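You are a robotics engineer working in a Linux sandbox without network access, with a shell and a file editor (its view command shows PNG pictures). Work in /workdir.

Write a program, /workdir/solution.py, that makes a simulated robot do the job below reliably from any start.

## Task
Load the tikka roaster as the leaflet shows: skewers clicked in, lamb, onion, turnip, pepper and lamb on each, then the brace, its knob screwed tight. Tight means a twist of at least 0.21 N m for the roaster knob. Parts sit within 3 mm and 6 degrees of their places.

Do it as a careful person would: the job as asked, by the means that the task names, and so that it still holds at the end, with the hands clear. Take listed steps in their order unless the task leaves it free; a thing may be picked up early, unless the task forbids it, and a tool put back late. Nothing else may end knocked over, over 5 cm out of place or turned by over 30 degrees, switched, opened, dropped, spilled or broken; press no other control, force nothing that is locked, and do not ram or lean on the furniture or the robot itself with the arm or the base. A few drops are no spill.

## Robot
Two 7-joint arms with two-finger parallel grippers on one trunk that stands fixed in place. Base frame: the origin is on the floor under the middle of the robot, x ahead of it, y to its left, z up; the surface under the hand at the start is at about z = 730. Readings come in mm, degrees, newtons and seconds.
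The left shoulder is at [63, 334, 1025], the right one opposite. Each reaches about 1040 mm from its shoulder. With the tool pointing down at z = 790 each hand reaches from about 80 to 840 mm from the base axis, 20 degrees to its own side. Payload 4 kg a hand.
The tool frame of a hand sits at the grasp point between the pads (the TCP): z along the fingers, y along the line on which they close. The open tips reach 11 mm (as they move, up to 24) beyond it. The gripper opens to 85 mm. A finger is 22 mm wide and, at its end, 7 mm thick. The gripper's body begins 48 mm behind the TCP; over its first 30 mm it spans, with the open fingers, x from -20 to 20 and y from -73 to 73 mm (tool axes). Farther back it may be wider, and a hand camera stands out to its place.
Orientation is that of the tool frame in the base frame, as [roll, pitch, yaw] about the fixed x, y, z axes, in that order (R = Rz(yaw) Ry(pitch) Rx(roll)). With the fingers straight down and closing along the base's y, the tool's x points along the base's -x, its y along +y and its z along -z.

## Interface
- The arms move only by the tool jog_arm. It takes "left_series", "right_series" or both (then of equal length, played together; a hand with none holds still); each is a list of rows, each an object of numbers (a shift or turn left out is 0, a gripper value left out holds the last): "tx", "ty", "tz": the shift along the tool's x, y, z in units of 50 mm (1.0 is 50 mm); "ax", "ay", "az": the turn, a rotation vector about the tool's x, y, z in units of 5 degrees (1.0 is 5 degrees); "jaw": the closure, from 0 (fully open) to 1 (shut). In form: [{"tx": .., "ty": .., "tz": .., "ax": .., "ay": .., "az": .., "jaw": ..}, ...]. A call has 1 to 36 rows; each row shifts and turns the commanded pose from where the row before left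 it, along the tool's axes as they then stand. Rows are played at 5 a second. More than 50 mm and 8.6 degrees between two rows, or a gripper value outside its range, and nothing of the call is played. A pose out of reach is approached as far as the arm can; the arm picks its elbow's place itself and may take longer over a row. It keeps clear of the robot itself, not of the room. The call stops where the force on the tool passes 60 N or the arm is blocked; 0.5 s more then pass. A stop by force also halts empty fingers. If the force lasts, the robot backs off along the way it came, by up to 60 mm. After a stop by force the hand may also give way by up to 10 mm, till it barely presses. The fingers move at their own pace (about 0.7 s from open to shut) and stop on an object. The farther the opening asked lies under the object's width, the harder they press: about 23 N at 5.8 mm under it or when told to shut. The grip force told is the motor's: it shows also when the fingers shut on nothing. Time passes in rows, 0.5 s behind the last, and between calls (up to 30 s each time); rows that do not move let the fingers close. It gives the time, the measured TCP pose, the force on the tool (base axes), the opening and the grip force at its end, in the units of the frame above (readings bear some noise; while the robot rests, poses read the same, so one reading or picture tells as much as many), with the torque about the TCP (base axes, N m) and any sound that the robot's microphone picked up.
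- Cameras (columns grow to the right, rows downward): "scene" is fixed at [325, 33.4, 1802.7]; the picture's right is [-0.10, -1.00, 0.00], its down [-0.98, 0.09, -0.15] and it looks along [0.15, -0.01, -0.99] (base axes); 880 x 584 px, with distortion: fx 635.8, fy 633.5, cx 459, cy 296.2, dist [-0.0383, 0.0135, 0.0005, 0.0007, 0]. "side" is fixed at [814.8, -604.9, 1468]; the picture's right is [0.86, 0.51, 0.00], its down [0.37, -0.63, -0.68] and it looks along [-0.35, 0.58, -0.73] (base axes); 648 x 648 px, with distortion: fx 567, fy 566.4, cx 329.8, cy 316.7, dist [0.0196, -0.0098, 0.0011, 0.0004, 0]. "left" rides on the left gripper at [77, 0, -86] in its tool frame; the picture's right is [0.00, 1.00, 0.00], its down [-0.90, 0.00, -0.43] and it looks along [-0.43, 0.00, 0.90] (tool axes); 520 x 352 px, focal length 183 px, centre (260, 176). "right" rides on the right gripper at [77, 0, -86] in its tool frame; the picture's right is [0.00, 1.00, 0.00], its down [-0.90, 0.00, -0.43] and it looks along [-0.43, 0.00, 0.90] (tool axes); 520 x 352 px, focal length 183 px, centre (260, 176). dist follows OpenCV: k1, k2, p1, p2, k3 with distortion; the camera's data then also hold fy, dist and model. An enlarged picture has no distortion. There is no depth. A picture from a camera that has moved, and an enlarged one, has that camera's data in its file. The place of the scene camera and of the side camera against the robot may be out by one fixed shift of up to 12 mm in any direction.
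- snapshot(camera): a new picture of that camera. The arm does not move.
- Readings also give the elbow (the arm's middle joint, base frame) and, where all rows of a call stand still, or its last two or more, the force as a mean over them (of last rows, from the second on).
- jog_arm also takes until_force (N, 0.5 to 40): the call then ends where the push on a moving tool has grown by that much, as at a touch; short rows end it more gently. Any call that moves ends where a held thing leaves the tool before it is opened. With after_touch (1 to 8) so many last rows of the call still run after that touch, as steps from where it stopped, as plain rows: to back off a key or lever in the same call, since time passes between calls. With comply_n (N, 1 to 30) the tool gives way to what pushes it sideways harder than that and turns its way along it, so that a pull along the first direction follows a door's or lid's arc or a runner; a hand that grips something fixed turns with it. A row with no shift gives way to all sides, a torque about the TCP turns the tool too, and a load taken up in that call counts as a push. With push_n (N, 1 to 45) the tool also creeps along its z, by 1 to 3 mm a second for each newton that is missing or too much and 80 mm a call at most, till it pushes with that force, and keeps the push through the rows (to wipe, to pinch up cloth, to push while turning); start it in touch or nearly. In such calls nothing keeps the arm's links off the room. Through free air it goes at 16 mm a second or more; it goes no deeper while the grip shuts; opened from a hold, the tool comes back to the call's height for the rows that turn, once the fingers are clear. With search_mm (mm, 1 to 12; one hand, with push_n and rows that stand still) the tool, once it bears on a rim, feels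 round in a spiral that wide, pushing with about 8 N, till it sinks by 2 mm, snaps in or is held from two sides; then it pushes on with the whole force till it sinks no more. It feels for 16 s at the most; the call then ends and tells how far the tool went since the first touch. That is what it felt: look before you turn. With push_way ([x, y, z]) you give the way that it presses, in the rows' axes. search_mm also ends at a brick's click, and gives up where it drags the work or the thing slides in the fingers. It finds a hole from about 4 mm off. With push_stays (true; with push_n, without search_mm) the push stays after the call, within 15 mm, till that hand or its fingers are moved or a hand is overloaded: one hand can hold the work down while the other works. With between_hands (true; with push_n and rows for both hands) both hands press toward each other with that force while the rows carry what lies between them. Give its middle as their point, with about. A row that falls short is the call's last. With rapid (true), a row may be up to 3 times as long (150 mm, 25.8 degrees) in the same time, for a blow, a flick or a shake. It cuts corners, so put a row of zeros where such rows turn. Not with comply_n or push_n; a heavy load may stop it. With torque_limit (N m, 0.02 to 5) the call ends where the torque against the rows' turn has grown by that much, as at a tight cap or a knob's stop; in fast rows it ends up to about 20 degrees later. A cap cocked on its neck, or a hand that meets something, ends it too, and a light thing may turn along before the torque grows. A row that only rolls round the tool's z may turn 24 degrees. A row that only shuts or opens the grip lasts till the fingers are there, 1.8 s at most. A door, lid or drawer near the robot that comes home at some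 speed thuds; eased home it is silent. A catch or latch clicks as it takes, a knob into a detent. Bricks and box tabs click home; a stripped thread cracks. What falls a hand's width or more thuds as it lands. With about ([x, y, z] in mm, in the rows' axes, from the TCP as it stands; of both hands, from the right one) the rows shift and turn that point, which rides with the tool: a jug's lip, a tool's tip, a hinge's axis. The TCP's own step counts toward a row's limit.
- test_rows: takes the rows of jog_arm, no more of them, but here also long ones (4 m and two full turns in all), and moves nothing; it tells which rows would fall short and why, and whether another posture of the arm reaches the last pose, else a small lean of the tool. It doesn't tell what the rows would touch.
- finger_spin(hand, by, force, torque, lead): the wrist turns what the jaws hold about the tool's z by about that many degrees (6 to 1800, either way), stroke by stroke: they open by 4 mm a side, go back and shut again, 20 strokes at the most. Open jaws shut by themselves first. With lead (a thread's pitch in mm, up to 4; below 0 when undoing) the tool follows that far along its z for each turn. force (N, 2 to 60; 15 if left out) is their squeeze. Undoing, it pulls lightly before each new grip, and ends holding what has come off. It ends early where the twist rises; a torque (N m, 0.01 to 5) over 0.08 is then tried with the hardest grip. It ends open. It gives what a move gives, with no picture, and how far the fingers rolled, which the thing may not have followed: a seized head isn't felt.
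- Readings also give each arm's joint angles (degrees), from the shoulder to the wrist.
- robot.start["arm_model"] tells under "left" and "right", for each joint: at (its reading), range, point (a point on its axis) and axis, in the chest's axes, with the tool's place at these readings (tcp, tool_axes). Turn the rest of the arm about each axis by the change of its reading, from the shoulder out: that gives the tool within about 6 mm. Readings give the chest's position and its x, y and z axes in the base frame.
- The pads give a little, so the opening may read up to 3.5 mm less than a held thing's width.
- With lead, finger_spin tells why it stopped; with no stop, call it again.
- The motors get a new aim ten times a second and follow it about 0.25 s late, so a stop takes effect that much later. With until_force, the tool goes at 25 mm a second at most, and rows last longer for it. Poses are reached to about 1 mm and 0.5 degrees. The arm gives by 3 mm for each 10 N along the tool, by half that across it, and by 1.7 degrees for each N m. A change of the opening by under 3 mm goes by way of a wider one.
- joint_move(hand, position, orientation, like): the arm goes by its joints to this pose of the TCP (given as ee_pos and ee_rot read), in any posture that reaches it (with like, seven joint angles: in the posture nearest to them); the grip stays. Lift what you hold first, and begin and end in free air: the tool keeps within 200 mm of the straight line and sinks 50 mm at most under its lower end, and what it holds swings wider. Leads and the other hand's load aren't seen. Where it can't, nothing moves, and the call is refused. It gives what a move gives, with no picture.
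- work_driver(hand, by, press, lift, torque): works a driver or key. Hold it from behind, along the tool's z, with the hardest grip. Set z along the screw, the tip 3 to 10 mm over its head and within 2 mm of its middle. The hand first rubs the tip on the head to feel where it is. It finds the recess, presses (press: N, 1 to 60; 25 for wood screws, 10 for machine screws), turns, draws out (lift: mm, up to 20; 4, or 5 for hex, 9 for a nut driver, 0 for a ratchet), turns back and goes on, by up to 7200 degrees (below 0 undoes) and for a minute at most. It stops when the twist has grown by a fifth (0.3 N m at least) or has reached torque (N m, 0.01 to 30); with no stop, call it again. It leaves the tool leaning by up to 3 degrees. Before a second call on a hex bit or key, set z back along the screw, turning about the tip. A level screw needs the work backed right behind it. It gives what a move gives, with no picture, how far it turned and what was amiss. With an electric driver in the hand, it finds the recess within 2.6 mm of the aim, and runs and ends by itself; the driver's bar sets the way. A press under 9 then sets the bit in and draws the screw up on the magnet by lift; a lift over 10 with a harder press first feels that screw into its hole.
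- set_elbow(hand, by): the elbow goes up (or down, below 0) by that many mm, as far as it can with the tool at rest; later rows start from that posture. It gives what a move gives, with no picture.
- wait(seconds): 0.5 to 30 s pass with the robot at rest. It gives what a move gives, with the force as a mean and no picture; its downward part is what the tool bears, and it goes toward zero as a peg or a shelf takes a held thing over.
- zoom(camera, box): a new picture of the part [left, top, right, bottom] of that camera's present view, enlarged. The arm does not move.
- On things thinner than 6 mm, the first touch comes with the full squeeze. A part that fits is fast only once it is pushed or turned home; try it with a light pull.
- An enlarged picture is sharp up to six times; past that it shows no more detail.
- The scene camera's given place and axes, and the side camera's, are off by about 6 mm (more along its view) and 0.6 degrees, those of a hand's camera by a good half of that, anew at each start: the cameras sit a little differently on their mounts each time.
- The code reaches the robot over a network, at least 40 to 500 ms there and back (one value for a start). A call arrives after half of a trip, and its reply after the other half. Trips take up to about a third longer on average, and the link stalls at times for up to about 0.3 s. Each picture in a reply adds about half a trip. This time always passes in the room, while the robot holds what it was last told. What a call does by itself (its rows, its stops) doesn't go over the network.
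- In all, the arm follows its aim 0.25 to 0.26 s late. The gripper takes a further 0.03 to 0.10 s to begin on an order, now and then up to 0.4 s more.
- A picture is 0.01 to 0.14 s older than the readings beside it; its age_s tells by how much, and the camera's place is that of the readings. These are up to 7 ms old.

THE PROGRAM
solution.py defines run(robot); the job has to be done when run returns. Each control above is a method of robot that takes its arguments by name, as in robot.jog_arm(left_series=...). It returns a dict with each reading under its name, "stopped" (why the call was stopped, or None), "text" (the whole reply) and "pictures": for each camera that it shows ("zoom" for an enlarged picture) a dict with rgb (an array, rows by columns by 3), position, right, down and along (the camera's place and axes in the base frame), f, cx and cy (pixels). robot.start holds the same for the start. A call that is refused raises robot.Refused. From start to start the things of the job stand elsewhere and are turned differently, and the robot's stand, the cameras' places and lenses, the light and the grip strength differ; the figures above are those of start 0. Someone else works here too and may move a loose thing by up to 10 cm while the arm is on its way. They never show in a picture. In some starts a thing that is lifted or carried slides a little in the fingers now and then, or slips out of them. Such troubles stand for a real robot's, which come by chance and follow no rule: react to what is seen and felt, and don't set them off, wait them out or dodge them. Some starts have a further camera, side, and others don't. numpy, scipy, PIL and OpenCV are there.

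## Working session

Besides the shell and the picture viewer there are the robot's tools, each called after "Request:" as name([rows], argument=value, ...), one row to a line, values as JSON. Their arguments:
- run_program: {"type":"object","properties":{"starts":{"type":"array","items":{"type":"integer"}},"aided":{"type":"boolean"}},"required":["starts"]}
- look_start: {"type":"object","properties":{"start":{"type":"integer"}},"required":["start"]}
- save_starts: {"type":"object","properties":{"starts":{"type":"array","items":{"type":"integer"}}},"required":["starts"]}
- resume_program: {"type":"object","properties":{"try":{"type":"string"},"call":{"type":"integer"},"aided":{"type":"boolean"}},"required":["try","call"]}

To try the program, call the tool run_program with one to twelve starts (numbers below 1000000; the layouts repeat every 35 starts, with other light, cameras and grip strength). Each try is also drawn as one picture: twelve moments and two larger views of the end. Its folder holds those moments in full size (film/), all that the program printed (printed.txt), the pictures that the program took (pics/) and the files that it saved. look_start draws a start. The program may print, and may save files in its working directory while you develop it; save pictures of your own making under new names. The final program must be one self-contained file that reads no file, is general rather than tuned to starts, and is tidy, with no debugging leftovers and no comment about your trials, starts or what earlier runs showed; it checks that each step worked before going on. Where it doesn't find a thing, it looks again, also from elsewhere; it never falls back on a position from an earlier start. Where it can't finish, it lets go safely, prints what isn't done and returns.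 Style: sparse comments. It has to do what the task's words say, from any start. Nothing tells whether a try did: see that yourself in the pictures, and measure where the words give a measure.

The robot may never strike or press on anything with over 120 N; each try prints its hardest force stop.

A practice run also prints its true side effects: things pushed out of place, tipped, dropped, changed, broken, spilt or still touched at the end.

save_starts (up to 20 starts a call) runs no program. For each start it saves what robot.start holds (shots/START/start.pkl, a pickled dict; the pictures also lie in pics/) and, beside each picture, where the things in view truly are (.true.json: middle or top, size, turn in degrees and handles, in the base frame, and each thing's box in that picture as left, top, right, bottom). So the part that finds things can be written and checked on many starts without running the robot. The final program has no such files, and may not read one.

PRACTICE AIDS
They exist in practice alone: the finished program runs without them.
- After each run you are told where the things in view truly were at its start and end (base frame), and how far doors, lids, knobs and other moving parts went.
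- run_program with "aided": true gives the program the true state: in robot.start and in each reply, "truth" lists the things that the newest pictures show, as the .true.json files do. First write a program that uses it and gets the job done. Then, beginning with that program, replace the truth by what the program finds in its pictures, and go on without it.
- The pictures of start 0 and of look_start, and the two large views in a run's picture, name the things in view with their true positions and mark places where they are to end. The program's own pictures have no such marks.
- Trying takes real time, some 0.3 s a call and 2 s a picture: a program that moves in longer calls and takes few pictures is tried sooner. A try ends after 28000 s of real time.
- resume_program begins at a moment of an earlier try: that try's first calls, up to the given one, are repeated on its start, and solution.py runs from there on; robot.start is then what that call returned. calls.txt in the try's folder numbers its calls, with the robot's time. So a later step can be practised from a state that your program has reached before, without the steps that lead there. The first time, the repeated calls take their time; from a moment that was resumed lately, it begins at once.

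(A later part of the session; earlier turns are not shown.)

```bash
cd /workdir; ls; ls src dev runs | head -100; cat src/a_core.py
```

```text
dev
pics
runs
shots
solution.py
src
start0
v
dev:
c0.py
fit0.py
fit1.py
fit2.py
k0.py
k1.py
last.sh
lib0.py
off.py
t1.py
t2.py
t3.py
t4.py
t5.py
t6.py
t7.py
t_cal.py
truthtab.py
util.py

runs:
003_start3
004_start3
005_start3
006_start3
007_start3
008_start3
009_start3
010_start3
011_start3
012_start3
013_start35
013_start40
013_start44
013_start57
014_start109
014_start125
014_start36
014_start46
014_start49
014_start66
014_start67
014_start69
014_start72
014_start76
014_start82
014_start85

src:
a_core.py
b_shot.py
c_things.py
x_collect.py
import cv2
import numpy as np
from scipy.optimize import least_squares
from scipy.spatial.transform import Rotation

UP = np.array([0.0, 0.0, 1.0])
norm = np.linalg.norm


def unit(v):
    return v / (norm(v, axis=-1, keepdims=True) + 1e-12)


def spin(axis, degrees):
    """Rotation matrices about a coordinate axis (0, 1 or 2)."""
    a = np.radians(degrees)
    i, j = (axis + 1) % 3, (axis + 2) % 3
    R = np.zeros(np.shape(a) + (3, 3))
    R[..., axis, axis] = 1
    R[..., i, i] = R[..., j, j] = np.cos(a)
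    R[..., j, i] = np.sin(a)
    R[..., i, j] = -np.sin(a)
    return R


def rotation(vector):
    return Rotation.from_rotvec(vector, degrees=True).as_matrix()


def frame(p=(0, 0, 0), R=np.eye(3)):
    T = np.zeros(np.broadcast_shapes(np.shape(p)[:-1], np.shape(R)[:-2]) + (4, 4))
    T[..., :3, :3], T[..., :3, 3], T[..., 3, 3] = R, p, 1
    return T


def shifted(T, shift):
    return frame(T[..., :3, 3] + shift, T[..., :3, :3])


def apply(T, P):
    return P @ np.swapaxes(T[..., :3, :3], -1, -2) + T[..., None, :3, 3]


def down(heading, tilt):
    """Tool pointing down, camera toward heading, then tilted so that it points that way."""
    return spin(2, heading) @ spin(0, 180) @ spin(1, tilt)


def zyz(R):
    return np.degrees([np.arctan2(R[..., 1, 2], R[..., 0, 2]), np.arccos(np.clip(R[..., 2, 2], -1, 1)),
                       np.arctan2(R[..., 2, 1], -R[..., 2, 0])])


def over(value, limit):
    return np.maximum(value - limit, 0)


class Kinematics:
    UPPER, FORE, HAND = 420.8, 314.4, 309.5
    SWIVELS = np.arange(-60, 61, 10.0)

    def __init__(self, side, chest):
        self.side = side
        self.shoulder = np.array(chest) + [60, 330 * side, 0]
        self.signs = np.array([-side, 1, side, 1, side, 1, side])

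    def forward(self, q):
        a = np.moveaxis(q * self.signs, -1, 0)
        upper = spin(2, a[0]) @ spin(1, a[1]) @ spin(2, a[2])
        fore = upper @ spin(1, a[3])
        R = fore @ spin(2, a[4]) @ spin(1, a[5]) @ spin(2, a[6] + 180)
        elbow = self.shoulder + self.UPPER * upper[..., 2]
        wrist = elbow + self.FORE * fore[..., 2]
        return elbow, wrist, frame(wrist + self.HAND * R[..., 2], R)

    def postures(self, T):
        """Joint angles for each elbow swivel and both wrist folds: (..., postures, 7)."""
        w = T[..., None, :3, 3] - self.HAND * T[..., None, :3, 2] - self.shoulder
        d, a, b = norm(w, axis=-1), self.UPPER, self.FORE
        bend = np.degrees(np.arccos(np.clip((d * d - a * a - b * b) / (2 * a * b), -1, 1)))
        lift = np.degrees(np.arccos(np.clip((d * d + a * a - b * b) / (2 * a * d), -1, 1)))
        aim = spin(2, np.degrees(np.arctan2(w[..., 1], w[..., 0]))) @ spin(1, np.degrees(np.arccos(w[..., 2] / d)))
        upper = aim @ spin(2, self.SWIVELS) @ spin(1, -lift)
        wrist = np.swapaxes(upper @ spin(1, bend), -1, -2) @ T[..., None, :3, :3] @ spin(2, 180)
        q = np.stack(np.broadcast_arrays(*zyz(upper), bend, *zyz(wrist)), -1)
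        folded = q * [1, 1, 1, 1, 1, -1, 1] + [0, 0, 0, 0, 180, 0, 180]
        return (np.concatenate([q, folded], -2) * self.signs + 180) % 360 - 180

    def strain(self, q):
        """About 0 for an easy posture, over 1 near a joint limit or a singularity."""
        a = np.abs(np.moveaxis(q, -1, 0))
        terms = [over(a[4], 135) / 28, over(a[6], 140) / 24, over(55, a[3]) / 30, over(a[3], 128) / 12,
                 over(32, a[5]) / 18, over(a[5], 95) / 15, over(22, a[1]) / 14, a[2] / 200]
        return sum(t * t for t in terms)
```

```bash
cd /workdir; cat src/b_shot.py
```

```text
MOUNT = frame([76.8, 0, -86.5], spin(2, 90) @ spin(0, -25.5))
FOCAL, PICTURE = 183.2, np.array([520, 352])


def fingertip(opening):
    """How far the fingertips reach beyond the TCP."""
    return np.interp(opening, [0, 18, 35, 56, 70, 85], [23.5, 23.5, 23, 19.5, 16, 11])


def hand_boxes(opening):
    """The hand as boxes in the tool frame: (box, low or high corner, xyz)."""
    y, tip = opening / 2, fingertip(opening)
    finger = [[(-11, y, tip - 14), (11, y + 8, tip)], [(-11, y, tip - 38), (11, y + 14, tip - 14)],
              [(-14, y - 6, tip - 52), (14, y + 30, tip - 38)], [(-20, y - 14, tip - 68), (20, y + 38, tip - 52)],
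              [(-20, 0, -95), (20, 73, min(-48, tip - 68))]]
    body = [[(-38, -45, -400), (38, 45, -85)], [(-56, -20, -120), (-20, 20, -78)], [(62, -16, -122), (100, 16, -78)],
            [(20, -10, -135), (70, 10, -104)], [(0, -50, -166), (78, 50, -136)]]
    return np.sort(np.concatenate([finger, np.array(finger) * [1, -1, 1], body]), axis=1)


def box_corners(boxes):
    return np.where(CORNERS > 0, boxes[:, 1:], boxes[:, :1])


def grid(centre, reach, step):
    """Level points round a centre: (x, y, xyz)."""
    x, y = (np.arange(-r, r + step / 2, step) for r in np.broadcast_to(reach, 2))
    return centre + np.stack(np.broadcast_arrays(x[:, None], y, 0), -1)


def sample(image, uv):
    at = np.nan_to_num(uv, nan=-9).reshape(-1, 2).astype(np.float32) - 0.5
    n = len(at)
    at = np.resize(at, (n // 1024 + 1, 1024, 2))
    values = cv2.remap(image, at, None, cv2.INTER_LINEAR, borderValue=(np.nan,) * 4)
    return values.reshape((-1,) + image.shape[2:])[:n].reshape(uv.shape[:-1] + image.shape[2:])


class Shot:
    """A hand camera's picture as white-balanced log colours; what the hand hides is NaN."""

    def __init__(self, picture, camera, tool, opening, load=()):
        self.camera, self.tool, self.rgb = camera, tool, picture["rgb"]
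        self.f, self.centre = picture["f"], np.array([picture["cx"], picture["cy"]])
        self.log = cv2.GaussianBlur(np.log(self.rgb.astype(np.float32) + 10), (0, 0), 0.8) - camera.white
        hidden = np.zeros(self.rgb.shape[:2], np.uint8)
        margin = 0.8 if camera.calibrated else 6
        for part in [*box_corners(hand_boxes(opening)[:10] + [[-margin], [margin]]), *load]:
            outline = self.project(apply(tool, np.maximum(part, [-99, -99, -75])))
            cv2.fillConvexPoly(hidden, cv2.convexHull(np.nan_to_num(outline, nan=4000).astype(np.int32)), 1)
        self.log[hidden > 0] = np.nan

    @property
    def pose(self):
        return self.tool @ self.camera.mount

    @property
    def eye(self):
        return self.pose[:3, 3]

    def project(self, P):
        pose = self.pose
        q = (P - pose[:3, 3]) @ pose[:3, :3]
        return q[..., :2] / np.where(q[..., 2:] > 1, q[..., 2:], np.nan) * self.f + self.centre

    def rays(self, uv):
        xy = (uv - self.centre) / self.f
        return unit(np.concatenate([xy, np.ones_like(xy[..., :1])], -1)) @ self.pose[:3, :3].T

    def on_level(self, uv, z):
        ray = self.rays(uv)
        return self.eye + ray * (z - self.eye[2]) / ray[..., 2:]

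    def scale(self, P):
        """Pixels to the millimetre at P."""
        return self.f / ((P - self.eye) @ self.pose[:3, 2])

    def colours(self, P):
        return sample(self.log, self.project(P))

    def across(self, P, tangents):
        """Where outline points appear, and the picture's direction across the outline there."""
        uv = self.project(P)
        along = unit(self.project(P + 0.1 * tangents) - uv)
        return uv, np.stack([-along[..., 1], along[..., 0]], -1)

    def step(self, uv, normal, polarity, width=0.8):
        """Edge strength: the rise in brightness (polarity 1 or -1) or any change of colour (0)."""
        change = sample(self.log, uv + width * normal) - sample(self.log, uv - width * normal)
        return np.where(polarity == 0, norm(change, axis=-1) / 1.7, polarity * change.mean(-1))


class Camera:
    def __init__(self):
        self.mount, self.calibrated, self.white = MOUNT, False, np.zeros(3, np.float32)


def outline(points, tangents, polarity=0):
    """Rows of point, tangent and edge polarity."""
    points, tangents = np.broadcast_arrays(points, tangents)
    return np.concatenate([points, tangents, np.full(points.shape[:-1] + (1,), polarity)], -1).reshape(-1, 7)


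def circle(centre, radius, count, polarity=0, R=np.eye(3)):
    turns = R @ spin(2, np.arange(count) * 360 / count)
    return outline(centre + radius * turns[..., 0], turns[..., 1], polarity)


def line(a, b, count, polarity=0):
    a, b = np.array(a, float), np.array(b, float)
    return outline(a + np.linspace(0, 1, count)[:, None] * (b - a), unit(b - a), polarity)


def polygon(corners, spacing):
    sides = zip(corners, np.roll(corners, -1, 0))
    return np.vstack([line(a, b, int(norm(b - a) / spacing) + 2)[1:-1] for a, b in sides])


def placed(T, model):
    return np.c_[apply(T, model[:, :3]), model[:, 3:6] @ T[:3, :3].T, model[:, 6]]


def flanks(a, b, radii, count, eye):
    """The two edges that a rod or a cone from a to b shows to the eye."""
    side = unit(np.cross(b - a, a - eye))
    return np.vstack([line(a + k * radii[0] * side, b + k * radii[-1] * side, count) for k in (1, -1)])


def edge_score(shots, model, poses, slack=1.0):
    """How well an outline, set at each of the poses, lies on edges of the pictures."""
    total = count = 0
    for shot in shots:
        P, tangents = apply(poses, model[:, :3]), model[:, 3:6] @ np.swapaxes(poses[..., :3, :3], -1, -2)
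        uv, normal = shot.across(P, tangents)
        strength = shot.step(uv, normal, model[:, 6], np.maximum(slack * shot.scale(P), 0.8)[..., None])
        total = total + np.nansum(np.tanh(strength / 0.15), -1)
        count = count + np.isfinite(strength).sum(-1)
    return total / np.maximum(count, 0.5 * len(model))


def find_edges(shot, model, reach):
    """For each outline point the strongest edge within reach (mm) across it; NaN where there is none."""
    uv, normal = shot.across(model[:, :3], model[:, 3:6])
    scale = shot.scale(model[:, :3])[:, None]
    offsets = np.linspace(-1, 1, 25) * np.maximum(reach * scale, 1.5)
    strength = shot.step(uv[:, None] + offsets[..., None] * normal[:, None], normal[:, None], model[:, 6:])
    seen = np.isfinite(strength).all(1)
    strength, i = np.nan_to_num(strength), np.arange(len(uv))
    peak = strength.argmax(1)
    j = np.clip(peak, 1, 23)
    before, top, after = strength[i, j - 1], strength[i, j], strength[i, j + 1]
    offset = offsets[i, j] + (offsets[:, 1] - offsets[:, 0]) * (before - after) / (2 * (before - 2 * top + after) - 1e-6)
    offset[~seen | (peak != j) | (top < 0.03)] = np.nan
    return uv + offset[:, None] * normal, normal / scale, seen


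def fit_outline(shots, model, x, spread, reaches):
    """Moves the parameters x of model(x, shot) onto the pictures' edges; spread is how far each may be off.
    Returns them with the share of the visible outline that lies on an edge."""
    start = x = np.array(x, float)
    spread = np.array(spread, float)
    for reach in reaches:
        edges = [find_edges(shot, model(x, shot), reach) for shot in shots]

        def misses(x):
            found = []
            for shot, (uv, normal, _) in zip(shots, edges):
                points = model(x, shot)[:, :3]
                found.append(((shot.project(points) - uv) * normal).sum(1))
            return np.concatenate(found)

        miss = misses(x)
        slopes = np.stack([(misses(x + step) - miss) / 1e-3 for step in np.diag(spread) * 1e-3], 1)
        usable = np.isfinite(slopes).all(1)
        miss, slopes, change = miss[usable], slopes[usable], np.zeros(len(x))
        for width in reach * np.array([1, 0.7, 0.5, 0.35, 0.25, 0.25]):
            weights = 1 / (1 + ((miss + slopes @ change) / width) ** 2) ** 2 / (0.3 + width) ** 2
            change = -np.linalg.solve(slopes.T * weights @ slopes + np.eye(len(x)),
                                      slopes.T * weights @ miss + (x - start) / spread)
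        x = x + change * spread
    seen = sum(e[2].sum() for e in edges)
    return x, np.sum(np.abs(misses(x)) < reaches[-1] / 2) / max(seen, 0.25 * len(usable))


def flat_edges(shot, points):
    """The edges seen at a grid of level points, as doubled directions of length 0 to 1."""
    view = np.stack([cv2.GaussianBlur(c, (3, 3), 0.6) for c in np.moveaxis(shot.colours(points), -1, 0)], -1)
    gx, gy = np.gradient(view, axis=(0, 1))
    edges = ((gx + 1j * gy) ** 2).sum(-1)
    return edges / (np.abs(edges) + 1e-3)


def spread_over(values, kernel):
    return cv2.filter2D(np.nan_to_num(values).astype(np.float32), -1, kernel.astype(np.float32),
                        borderType=cv2.BORDER_CONSTANT)


def disc(outer, inner=0.0):
    r = norm(grid(np.zeros(3), int(outer) + 1, 1), axis=-1)
    kernel = (r <= outer) & (r >= inner)
    return kernel / kernel.sum()


def match_flat(shots, model, points, turns, bonus=0):
    """Searches a grid of level points for a flat outline; returns its best pose and the score, 0 to 1."""
    step = points[1, 0, 0] - points[0, 0, 0]
    edges = np.array([flat_edges(shot, points) for shot in shots])
    edges = np.nansum(edges, 0) / np.maximum(np.isfinite(edges).sum(0), 1)
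    best = (-np.inf, None)
    for turn in turns:
        m = placed(frame(R=spin(2, turn)), model)
        cells = np.round(m[:, :2] / step).astype(int)
        half = np.abs(cells).max(0)
        kernel = np.zeros(2 * half + 1, complex)
        np.add.at(kernel, tuple((cells + half).T), -(m[:, 3] + 1j * m[:, 4]) ** 2 / len(m))
        score = spread_over(edges.real, kernel.real) + spread_over(edges.imag, kernel.imag) + bonus
        at = np.unravel_index(score.argmax(), score.shape)
        if score[at] > best[0]:
            best = (score[at], frame(points[at], spin(2, turn)))
    return best[1], best[0]
```

```bash
cd /workdir; cat src/c_things.py
```

```text
TABLE = 730.0
COUNTER, COUNTER_REACH = np.array([590.0, 110.0, TABLE]), (380, 520)
LAYERS = ["lamb", "onion", "turnip", "pepper", "lamb"]
SIZES = {"lamb": (33, 26), "onion": (34, 16), "turnip": (30.3, 21), "pepper": (35, 15)}
THIRDS = spin(2, np.array([0, 120, 240]))
SOCKETS = THIRDS @ np.array([56.0, 0, 0])
RIM, BOSS, COLLAR, SHOULDER, STUD, ROD = 22.0, 19.2, 32.6, 152.0, 170.0, 133.5
LEAFLET = np.array([[0, 210, 0], [0, -210, 0], [0, -210, 297], [0, 210, 297]]) @ spin(1, 30).T
STAND = np.array([[25, 78, 0], [-25, 78, 0], [-25, -78, 0], [25, -78, 0]], float)


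def coloured(name, log):
    red, yellow, light = log[..., 0] - log[..., 1], log[..., 1] - log[..., 2], log.mean(-1)
    green = yellow - 1.2 * red
    return {"lamb": lambda: (red > 0.33) & (yellow > -0.15) & (np.abs(yellow - 0.8 * red + 0.38) > 0.085),
            "onion": lambda: (green < -0.1) & (yellow < -0.02) & (light > -1.1),
            "turnip": lambda: (green > 0.09) & (np.abs(red) < 0.115) & (light > -0.7),
            "pepper": lambda: red < -0.25,
            "wood": lambda: (np.abs(red - 0.2) < 0.1) & (green > 0.05) & (yellow > 0.22),
            "board": lambda: (red > 0.4) & (np.abs(yellow - 0.8 * red + 0.38) < 0.085),
            "black": lambda: (light < -0.65) & (np.abs(red) < 0.2) & (np.abs(yellow) < 0.2),
            "bare": lambda: (np.abs(green) < 0.08) & (np.abs(red) < 0.12) & (light > -0.65)}[name]()


def colour_share(name, shots, points):
    """For each point, the share of the pictures that show this colour there; NaN where none shows it."""
    views = np.array([shot.colours(points) for shot in shots])
    seen = np.isfinite(views[..., 0]).sum(0)
    return coloured(name, views).sum(0) / np.where(seen, seen, np.nan)


def spot_score(share, spot, round_it):
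    def mean(kernel):
        return spread_over(share, kernel) / np.maximum(spread_over(np.isfinite(share), kernel), 0.4)
    return mean(spot) - mean(round_it)


def brace_outline():
    arm = np.vstack([line([17, 6, 0], [45, 6, 0], 10), line([17, -6, 0], [45, -6, 0], 10),
                     circle(SOCKETS[0], 4, 10), np.delete(circle(SOCKETS[0], 11, 24), range(10, 15), 0),
                     circle(np.zeros(3), 16, 36)[3:10]])
    return np.vstack([circle(np.zeros(3), 4.5, 12)] + [placed(frame(R=R), arm) for R in THIRDS])


def find_wall(shots):
    points = grid(COUNTER + [0, 470, 0], (350, 200), 2)
    return match_flat(shots, line([-300, 0, 0], [300, 0, 0], 150), points, np.arange(-4, 4.1, 0.25))


def find_leaflet(shots):
    model = polygon(LEAFLET, 12)
    foot = match_flat(shots, line(*LEAFLET[:2], 100), grid(COUNTER + [220, -60, 6], (130, 400), 2), np.arange(-6, 6.1, 0.5))[0]
    poses = foot @ frame(grid(np.zeros(3), (15, 200), 3).reshape(-1, 3))
    scores = edge_score(shots, model, poses, 2.5)
    return poses[scores.argmax()], scores.max()


def find_dish(shots, centre=COUNTER, reach=COUNTER_REACH):
    points = grid(np.r_[centre[:2], TABLE + RIM], reach, 4)
    score = spot_score(colour_share("black", shots, points), disc(23, 18), disc(29, 26))
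    return points[np.unravel_index(score.argmax(), score.shape)] - RIM * UP, score.max()


def find_knob(shots):
    points = grid(COUNTER + 14 * UP, COUNTER_REACH, 2)
    score = spot_score(colour_share("black", shots, points), disc(7), disc(16, 12))
    return points[np.unravel_index(score.argmax(), score.shape)], score.max()


def find_stand(shots):
    points = grid(COUNTER + 18 * UP, COUNTER_REACH, 2)
    wood = spread_over(colour_share("wood", shots, points), disc(16))
    return match_flat(shots, polygon(STAND, 3), points, np.arange(0, 180, 3), np.minimum(wood, 0.25) - 0.25)


def find_brace(shots):
    return match_flat(shots, brace_outline(), grid(COUNTER + 22.4 * UP, COUNTER_REACH, 2), np.arange(0, 120, 4))


def find_pieces(shot, kind, points):
    """Middles of the patches of this kind's colour and size among a grid of level points."""
    step = points[1, 0, 0] - points[0, 0, 0]
    ray = points - shot.eye
    mask = coloured(kind, shot.colours(points)) & (norm(ray[..., :2], axis=-1) < -1.3 * ray[..., 2])
    mask = (spread_over(mask, disc(8 / step)) > 0.55).astype(np.uint8)
    count, labels, stats, _ = cv2.connectedComponentsWithStats(mask)
    return [points[labels == i].mean(0) for i in range(1, count)
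            if 350 < stats[i, 4] * step ** 2 < 3000 and max(stats[i, 2:4]) * step < 80]


def piece_signs(shot, kind, near):
    """The planes from the eye that graze the piece, as normals, and the ray to its hole if one shows."""
    scale, uv = shot.scale(near), shot.project(near)
    if not np.isfinite(uv).all():
        return np.zeros((0, 3)), None
    cells = grid(np.zeros(3), 40, 0.5)[..., :2]
    view = sample(shot.log, uv + cells * scale)
    away = norm(cells, axis=-1)
    mask = (spread_over(coloured(kind, view) & (away < 34), disc(5)) > 0.45).astype(np.uint8)
    labels = cv2.connectedComponents(mask)[1]
    votes = np.bincount(labels[(away < 15) & (mask > 0)], minlength=2)
    if votes.max() < 400:
        return np.zeros((0, 3)), None
    mask = np.isin(labels, np.flatnonzero(votes > 150))
    hull = cv2.convexHull(np.argwhere(mask)[:, ::-1].astype(np.int32))
    corners = hull[:, 0, ::-1]
    outward = spin(2, np.arange(0, 360, 12))[:, :2, 0]
    extreme = corners[(corners @ outward.T).argmax(0)]
    at = uv + (cells[tuple(extreme.T)] + 0.25 * outward) * scale
    clear = np.isfinite(sample(shot.log, at + 2.5 * scale * outward)[:, 0])
    normals = unit(np.cross(shot.rays(at + outward[:, ::-1] * [-1, 1]), shot.rays(at)))

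    inside = cv2.fillConvexPoly(np.zeros(mask.shape, np.uint8), hull, 1)
    light = np.where(inside, view[..., 1 if kind == "pepper" else 0], np.nan)
    rim = spread_over(light, disc(15, 10)) / np.maximum(spread_over(np.isfinite(light), disc(15, 10)), 0.1)
    dark = np.where(spread_over(inside, disc(13)) > 0.93, rim - spread_over(light, disc(6)), 0)
    peak = np.unravel_index(dark.argmax(), dark.shape)
    shot.dbg=(view,inside,peak,dark[peak])
    return normals[clear], shot.rays(uv + cells[peak] * scale) if dark[peak] > 0.25 else None


SHAPES = {"lamb": (16.8, 13.4, 1.49), "onion": (17.4, 8.3, 1.27), "turnip": (15.6, 10.8, 1.22), "pepper": (17.7, 7.8, 1.33)}


def piece_extent(kind, directions):
    """How far a piece, a box with round corners and edges, reaches in these directions of its own frame."""
    half_width, half_height, corners = SHAPES[kind]
    across = half_width * norm(directions[..., :2], corners, axis=-1)
    return (across ** 1.25 + np.abs(half_height * directions[..., 2]) ** 1.25) ** 0.8


def fit_piece(shots, kind, near, signs=None):
    """The pose of a piece (z along its hole) from its outlines and its hole; also how far they miss, in mm."""
    signs = signs or [piece_signs(shot, kind, near) for shot in shots]
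    normals = np.vstack([n for n, _ in signs])
    if len(normals) < 12 * len(shots):
        return None, np.inf
    offsets = np.concatenate([n @ shot.eye for shot, (n, _) in zip(shots, signs)])
    mouth = SIZES[kind][1] / 2 - 2

    def misses(R, centre):
        found = [centre @ normals.T + piece_extent(kind, normals @ R) - offsets]
        for shot, (_, hole) in zip(shots, signs):
            facing = (R[..., 2] * unit(shot.eye - centre)).sum(-1, keepdims=True)
            if hole is None:
                found += [6 * over(np.abs(facing), 0.5)] * 2
            else:
                depth = np.sign(facing) * mouth * np.clip((np.sqrt(over(1, facing ** 2)) - 0.08) / 0.22, 0, 1)
                found += [np.cross(hole, centre + depth * R[..., 2] - shot.eye)] * 2
        return np.concatenate(found, -1)

    turns = np.array([spin(2, heading) @ spin(1, lean) @ spin(2, np.arange(0, 90, 10) - heading)
                      for lean in range(0, 91, 15) for heading in range(0, 360, 15)]).reshape(-1, 3, 3)
    weak = 0.02 * np.eye(3)
    centres = ((offsets - piece_extent(kind, normals @ turns)) @ normals + near @ weak) @ np.linalg.inv(normals.T @ normals + weak)
    best = np.log1p(misses(turns, centres) ** 2).sum(-1).argmin()
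    fit = least_squares(lambda x: np.r_[misses(rotation(x[3:]) @ turns[best], x[:3]), (x[:3] - near) / 15],
                        np.r_[centres[best], 0, 0, 0], loss="cauchy", f_scale=0.8, x_scale=[1, 1, 1, 4, 4, 4])
    R = rotation(fit.x[3:]) @ turns[best]
    return frame(fit.x[:3], R if R[2, 2] > 0 else R @ spin(0, 180)), np.percentile(np.abs(fit.fun[:len(normals)]), 75)
```

```bash
cd /workdir; cat src/x_collect.py; cat dev/off.py; cat dev/t_cal.py; cat dev/t7.py; cat dev/util.py
```

```text
import pickle, time
LOG=[]
class B:
    def __init__(s,robot): s.r=robot; s.st=dict(robot.start); s.k={h:Kinematics(d,s.st['chest position']) for h,d in (('left',1),('right',-1))}; s.shots=[]; s.n=0
    def call(s,name,**k):
        t=time.time(); r=getattr(s.r,name)(**k); s.st.update({a:b for a,b in r.items() if a!='pictures'}); s.n+=1
        LOG.append((name,k,{a:b for a,b in r.items() if a!='pictures'},time.time()-t)); return r
    def T(s,h): return frame(s.st[h+'_ee_pos'],Rotation.from_euler('xyz',s.st[h+'_ee_rot'],degrees=True).as_matrix())
    def rate(s,h,Ts):
        k=s.k[h]; q=k.postures(np.array(Ts)); e,w,_=k.forward(q)
        c=k.strain(q)+(over(e[...,1],340)/40)**2+(over(170,e[...,1]*k.side)/80)**2
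        c=c.max(0)+(over(np.ptp(q,axis=0).max(-1),60)/30)**2
        return q,c
    def travel(s,h,Ts):
        k=s.k[h]; q,c=s.rate(h,Ts); q0=np.array(s.st[h+'_joint angles']); q=q[0]
        path=q0+np.linspace(0,1,15)[:,None,None]*(q-q0); e,w,T=k.forward(path); P=T[...,:3,3]
        sink=np.minimum(P[0,:,2],P[-1,:,2])-P[...,2].min(0); dev=norm(P-(P[0]+np.linspace(0,1,15)[:,None,None]*(P[-1]-P[0])),axis=-1).max(0)
        c=c+abs(q-q0).max(-1)/400+(over(sink,20)/20)**2+(over(dev,100)/50)**2+(over(P[...,1].max(0),max(330,P[0,0,1],P[-1,0,1])+10)/20)**2
        j=c.argmin(); t0=s.st['t']
        try: r=s.call('joint_move',hand=h,position=Ts[0][:3,3].tolist(),orientation=Rotation.from_matrix(Ts[0][:3,:3]).as_euler('xyz',degrees=True).tolist(),like=q[j].tolist())
        except s.r.Refused as x: print('REFUSED',h,Ts[0][:3,3].round(),c[j].round(2),sink[j].round(),dev[j].round(),q0,q[j].round(),x); return False
        q1=np.array(r[h+'_joint angles'])
        print('JM',h,'c %.2f sink %.0f dev %.0f dt %.2f dq %.0f len %.0f err %.1f'%(c[j],sink[j],dev[j],r['t']-t0,abs(q1-q0).max(),norm(np.diff(P[:,j],axis=0),axis=1).sum(),abs(q1-q[j]).max()),(q1-q0).round(),r['stopped'],flush=True); return True
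    def move(s,h,T,jaw=None):
        A=s.T(h); rv=Rotation.from_matrix(A[:3,:3].T@T[:3,:3]).as_rotvec(degrees=True); d=T[:3,3]-A[:3,3]
        n=int(max(norm(d)/35,norm(rv)/7))+1; rows=[]
        for i in range(n): rows.append(dict(zip(('tx','ty','tz','ax','ay','az'),np.r_[(A[:3,:3]@rotation(rv*i/n)).T@d/n/50,rv/n/5].tolist())))
        if jaw is not None: rows[0]['jaw']=jaw
        r=s.call('jog_arm',**{h+'_series':rows+[{}]*4})
        e=norm(s.T(h)[:3,3]-T[:3,3])
        if e>7 or r['stopped']: print('JOG',h,e.round(1),r['stopped'],r[h+'_joint angles'],r['text'][:200])
    def shot(s,h,tag,P=None,r=None,box=None):
        T=s.T(h) if h!='scene' else None
        if P is not None:
            C=T@frame([76.8,0,-86.5],spin(2,90)@spin(0,-25.5)); x=(np.array(P)-C[:3,3])@C[:3,:3]; u=x[:2]/x[2]*183.2+[260,176]; b=np.clip(r*183.2*norm(x)/x[2]**2,29.4,176)*np.array([520/352,1]); u=np.clip(u,b,[520,352]-b); box=np.r_[u-b,u+b].round().astype(int).tolist()
        o=s.call('zoom',camera=h,box=box) if box else s.call('snapshot',camera=h)
        c=dict(o['pictures']['zoom' if box else h]); c['rgb']=cv2.imencode('.png',c['rgb'])[1]; c.update(T=T,hand=h,tag=tag,w=s.st.get(h+'_grip_width'),truth=o.get('truth'),box=box); s.shots.append(c); return o
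def run(robot):
    b=B(robot); t0=time.time(); rng=np.random.default_rng(int(abs(b.st['left_ee_pos'][0]*10)))
    for h in ('left','right','scene'): b.shot(h,'start')
    park={'left':frame([350,320,1010],down(0,0)),'right':frame([350,-380,1010],down(0,0))}
    known={}
    def tr():
        return [t for t in b.shot('scene','scene')['truth']]
    b.travel('right',[park['right']])
    for h,y in (('left',270),('right',-130)):
        for x,tl in ((370,0),(570,25)):
            b.travel(h,[frame([x,y,1010],down(0,tl))]); b.call('wait',seconds=.5); b.shot(h,'survey')
            b.shot(h,'tile',box=[0,0,312,211]); b.shot(h,'tile',box=[208,0,520,211])
        b.travel(h,[park[h]])
    th=tr(); b.shot('scene','scenezoom',box=[220,146,660,438])
    for h in ('left','right'):
        base=np.array([t for t in tr() if 'base' in t['name']][0]['centre']); base[2]=760; k=b.k[h]
        d=base-k.shoulder; az0=np.degrees(np.arctan2(d[1],d[0]))
        for da,tl,back in ((-70,0,60),(70,0,60),(0,35,150),(0,10,90)) if h=='left' else ((-45,30,100),(45,30,100),(0,50,190),(0,25,110)):
            R=down(az0+da,tl); T=frame(base+[0,0,200]-spin(2,az0+da)[:,0]*back,R)
            if b.rate(h,[T])[1].min()>2: print('skip',h,da); continue
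            if b.travel(h,[T]): b.call('wait',seconds=.5); b.shot(h,'calwide'); b.shot(h,'cal',base+[0,0,30],125)
        b.travel(h,[park[h]])
        P=[t for t in tr() if 'piece' in t['name'] and (t['centre'][1]>130)==(h=='left')]
        P.sort(key=lambda t:-(t['tilt']>5)-.3*(t['centre'][2]>t['size'][2]/2+735)-rng.random()*.6)
        for t in P[:4]:
            c=np.array(t['centre']); C=[]
            for az in range(-180,180,15):
                for tl in (15,30):
                    R=down(az,tl); hi=frame(c-R[:,2]*240/np.cos(np.radians(tl)),R); lo=frame(c-R[:,2]*75,R); mid=frame(c-R[:,2]*170+R[:,0]*-50,R)
                    pts=np.concatenate([apply(T,np.array([[99,0,-80],[0,73,-70],[0,-73,-70],[-55,0,-90],[0,0,20],[0,0,-160],[77,50,-150],[77,-50,-150],[0,0,-300]])) for T in (hi,mid,lo)])
                    if pts[:,1].max()>max(c[1]+25,400) or norm(pts[:,:2]-base[:2],axis=1).min()<45 or pts[:,0].max()>max(c[0]+45,750): continue
                    if c[0]>740 and c[1]>0 and pts[pts[:,0]>740,1].min(initial=999)<min(c[1]-50,260): continue
                    if c[0]>620 and c[1]<50 and c[1]>-260: lo=frame(c-R[:,2]*200,R); mid=frame(c-R[:,2]*220+R[:,0]*-50,R)
                    C.append((b.rate(h,[hi,mid,lo])[1].min()+rng.random()*.3,[hi,mid,lo]))
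            if not C: continue
            cost,Ts=min(C,key=lambda x:x[0])
            if cost>1.5 or not b.travel(h,Ts): print('skip piece',c,cost); continue
            for i,T in enumerate(Ts):
                b.move(h,T,jaw=.4); b.shot(h,'piece %d %s'%(i,t['name'].split()[1]),c,40); b.shots[-1]['thing']=t
                if i!=1: b.shot(h,'piecewide')
            b.move(h,Ts[0])
        b.travel(h,[park[h]])
    pickle.dump((b.shots,LOG),open('data.pkl','wb')); print('real',time.time()-t0,'sim',b.st['t'],'calls',b.n,t0); print('\n'*3000)
import sys,os,glob,pickle,json,time,warnings
sys.path.insert(0,'/workdir/dev')
from util import montage,gam,data
import numpy as np
np.set_printoptions(suppress=True,precision=2,linewidth=170)
for f in sorted(glob.glob('/workdir/src/[a-w]_*.py')): exec(compile(open(f).read(),f,'exec'))
warnings.simplefilter('ignore')
RUNS=sorted(glob.glob('/workdir/runs/01[34]_*'))
def shots(d,cal=True):
    S,L=data(d); cams={h:Camera() for h in ('left','right')}; out=[]
    if cal and os.path.exists(d+'/mount.pkl'):
        for h,m in pickle.load(open(d+'/mount.pkl','rb')).items(): cams[h].mount=m; cams[h].calibrated=True
    for h in cams:
        G=grid(np.array([380,100,730.]),(110,330),8); cams[h].white=np.nanmedian(np.vstack([Shot(c,cams[h],c['T'],c['w']).colours(G).reshape(-1,3) for c in S if c['hand']==h and c['tag']=='survey']),0).astype(np.float32)
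    for c in S:
        if c['hand']=='scene': continue
        s=Shot(c,cams[c['hand']],c['T'],c['w']); s.tag=c['tag']; s.hand=c['hand']; s.thing=c.get('thing'); s.truth=c['truth']; out.append(s)
    return out,cams,[c['truth'] for c in S if c['hand']=='scene']
def draw(s,P=None,k=1,col=(255,0,0),im=None,mask=False):
    if im is None:
        im=gam(s.rgb).copy()
        if mask: im[np.isnan(s.log[...,0])]+=np.uint8([0,40,0])
        im=cv2.resize(im,None,fx=k,fy=k,interpolation=cv2.INTER_AREA if k<1 else cv2.INTER_CUBIC)
    if P is not None:
        for u in s.project(np.asarray(P)[...,:3].reshape(-1,3)):
            if np.isfinite(u).all() and abs(u).max()<5000: cv2.circle(im,tuple(np.int32((u*k-.5)*16)),12,col,-1,cv2.LINE_AA,4)
    return im
from off import *
def roaster_pose(x): return frame(x[:3],spin(2,x[3]))
def placed(T,m): return np.c_[apply(T,m[:,:3]),m[:,3:6]@T[:3,:3].T,m[:,6]]
def model(T,eye,g):
    e=(eye-T[:3,3])@T[:3,:3]
    L=[circle(22*UP,96,72,1),circle((22+g[0])*UP,92+g[1],48,1)]
    for k in range(3):
        c=spin(2,120*k)@[56+g[2],0,19.2+g[3]]; L+=[circle(c,4.4+g[4],12,1),circle(c,8.7+g[5],16,-1)]
    L+=[circle((170+g[6])*UP,3+g[7],16),circle((152+g[8])*UP,7+g[9],20),flanks(100*UP,148*UP,[7+g[10]],12,e),flanks(156*UP,167*UP,[4+g[11]],4,e)]
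    return placed(T,np.vstack(L))
ims=[]
for d in RUNS:
    S,cams,tr=shots(d,False); M={}
    for h in cams:
        W=[s for s in S if s.hand==h and s.tag=='cal']; t=[t for t in W[-1].truth if 'base' in t['name']][0]; W+=[s for s in S if s.hand==h and s.tag=='tile' and 'start76' not in d]
        cam=cams[h]; t0=time.time()
        def m(x,s,n=None):
            cam.mount=MOUNT@frame(x[4:7],rotation(x[7:10])); return model(roaster_pose(x),s.eye,x[10:])[:n]
        x=np.r_[t['centre'][:2],730,t['yaw']+270,np.zeros(18)]
        x,q=fit_outline(W,lambda x,s:m(x,s,72),x,[10,10,1,1,4,4,4,.4,.4,.4]+[1e-3]*12,[12,6])
        x,q=fit_outline(W,m,x,[5,5,1,3,5,5,5,1,1,1]+[1e-3]*12,[6,4,3,2,1])
        x,q=fit_outline(W,m,x,[5,5,.1,3,5,5,5,1,1,1]+[.1]*12,[1,.8])
        m(x,W[0]); M[h]=cam.mount
        print(d[-3:],h[0],x[:4]-np.r_[t['centre'][:2],730,t['yaw']+270],x[4:10],'%.2f %.1f'%(q,time.time()-t0))
    pickle.dump(M,open(d+'/mount.pkl','wb'))
from off import *
def tp(r,h): return frame(r[h+'_ee_pos'],Rotation.from_euler('xyz',r[h+'_ee_rot'],degrees=True).as_matrix())
def follow(k,q,A,B,n=12,w=np.ones(7)):
    T0=k.forward(q)[2]; d=B[:3,3]-A[:3,3]; rv=Rotation.from_matrix(B[:3,:3]@A[:3,:3].T).as_rotvec(degrees=True)
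    for s in np.linspace(0,1,n+1)[1:]:
      for _ in range(2):
        T=k.forward(q+np.vstack([np.zeros(7),np.eye(7)*.01]))[2]
        e=np.c_[(T0[:3,3]+s*d-T[:,:3,3])/5,Rotation.from_matrix(rotation(rv*s)@T0[:3,:3]@T[:,:3,:3].transpose(0,2,1)).as_rotvec(degrees=True)]
        J=(e[0]-e[1:]).T/.01; q=q+w*(np.linalg.pinv(J*w)@e[0])
    return q
E=[];F=[]
for d in RUNS[:8]:
    S,L=data(d); K={h:Kinematics(s,[0,0,1024.8]) for h,s in (('left',1),('right',-1))}; last=None
    for n,k,r,t in L:
        if n=='jog_arm':
            h=list(k)[0][:-7]; q0=np.array(last[h+'_joint angles']); q1=np.array(r[h+'_joint angles'])
            E.append(follow(K[h],q0,tp(last,h),tp(r,h))-q1); F.append(q1-q0)
        if 'left_ee_pos' in r: last=r
E=np.array(E); print(len(E),E.std(0),abs(E).max(0),np.std(F,0))
L=pickle.load(open('../runs/010_start3/log.pkl','rb'))+pickle.load(open('../runs/007_start3/log.pkl','rb')); last=None
for n,k,r,_ in L:
    if n=='jog_arm' and last and r['t']>last['t']:
        h=list(k)[0][:-7]; q0=np.array(last[h+'_joint angles']); q1=np.array(r[h+'_joint angles'])
        if abs(q1-q0).max()>25: print(h,(q1-q0).round(),(follow(K[h],q0,tp(last,h),tp(r,h),30)-q1).round())
    if 'left_ee_pos' in r: last=r
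import numpy as np, cv2, pickle, json
from PIL import Image
def load(i): return pickle.load(open(f'/workdir/shots/{i}/start.pkl','rb'))
def truth(i): return json.load(open(f'/workdir/shots/{i}/pics/000_scene.true.json'))['things']
def project(c,P):
    P=np.asarray(P,float); d=P-np.asarray(c['position'])
    z=d@np.asarray(c['along']); x=d@np.asarray(c['right'])/z; y=d@np.asarray(c['down'])/z
    if c.get('dist') is not None:
        k1,k2,p1,p2,k3=c['dist']; r=x*x+y*y; g=1+k1*r+k2*r*r+k3*r**3
        x,y=x*g+2*p1*x*y+p2*(r+2*x*x), y*g+p1*(r+2*y*y)+2*p2*x*y
    return np.stack([c['f']*x+c['cx'],c.get('fy',c['f'])*y+c['cy']],-1)
def ortho(c,z,x0,x1,y0,y1,s):
    xs=np.arange(x1,x0,-s); ys=np.arange(y1,y0,-s)
    X,Y=np.meshgrid(xs,ys,indexing='ij')
    uv=project(c,np.stack([X,Y,np.full_like(X,z)],-1)).astype(np.float32)-0.5
    return cv2.remap(c['rgb'],uv[...,0],uv[...,1],cv2.INTER_CUBIC)
def loadpic(p):
    p=p.replace('.png','').replace('.json','')
    c=json.load(open(p+'.json')); 
    for k in ('position','right','down','along'): c[k]=np.array(c[k])
    c['rgb']=np.array(Image.open(p+'.png').convert('RGB')); return c
def montage(ims,n,path,labels=None):
    h=max(i.shape[0] for i in ims); w=max(i.shape[1] for i in ims)
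    M=np.zeros((h*((len(ims)+n-1)//n),w*n,3),np.uint8)
    for k,i in enumerate(ims):
        i=np.ascontiguousarray(i).copy()
        if i.ndim==2: i=np.dstack([i]*3)
        if labels is not None: cv2.putText(i,str(labels[k]),(3,14),0,0.5,(255,255,0),1)
        M[k//n*h:k//n*h+i.shape[0],k%n*w:k%n*w+i.shape[1]]=i
    Image.fromarray(M).save(path,quality=90)
import glob,sys
sys.path.insert(0,'/workdir/src')
def data(d):
    S,L=pickle.load(open(d+'/data.pkl','rb'))
    for c in S: c['rgb']=cv2.imdecode(c['rgb'],1)
    return S,L
def gam(i,g=.75): return (255*(i/255)**g).astype(np.uint8)
```

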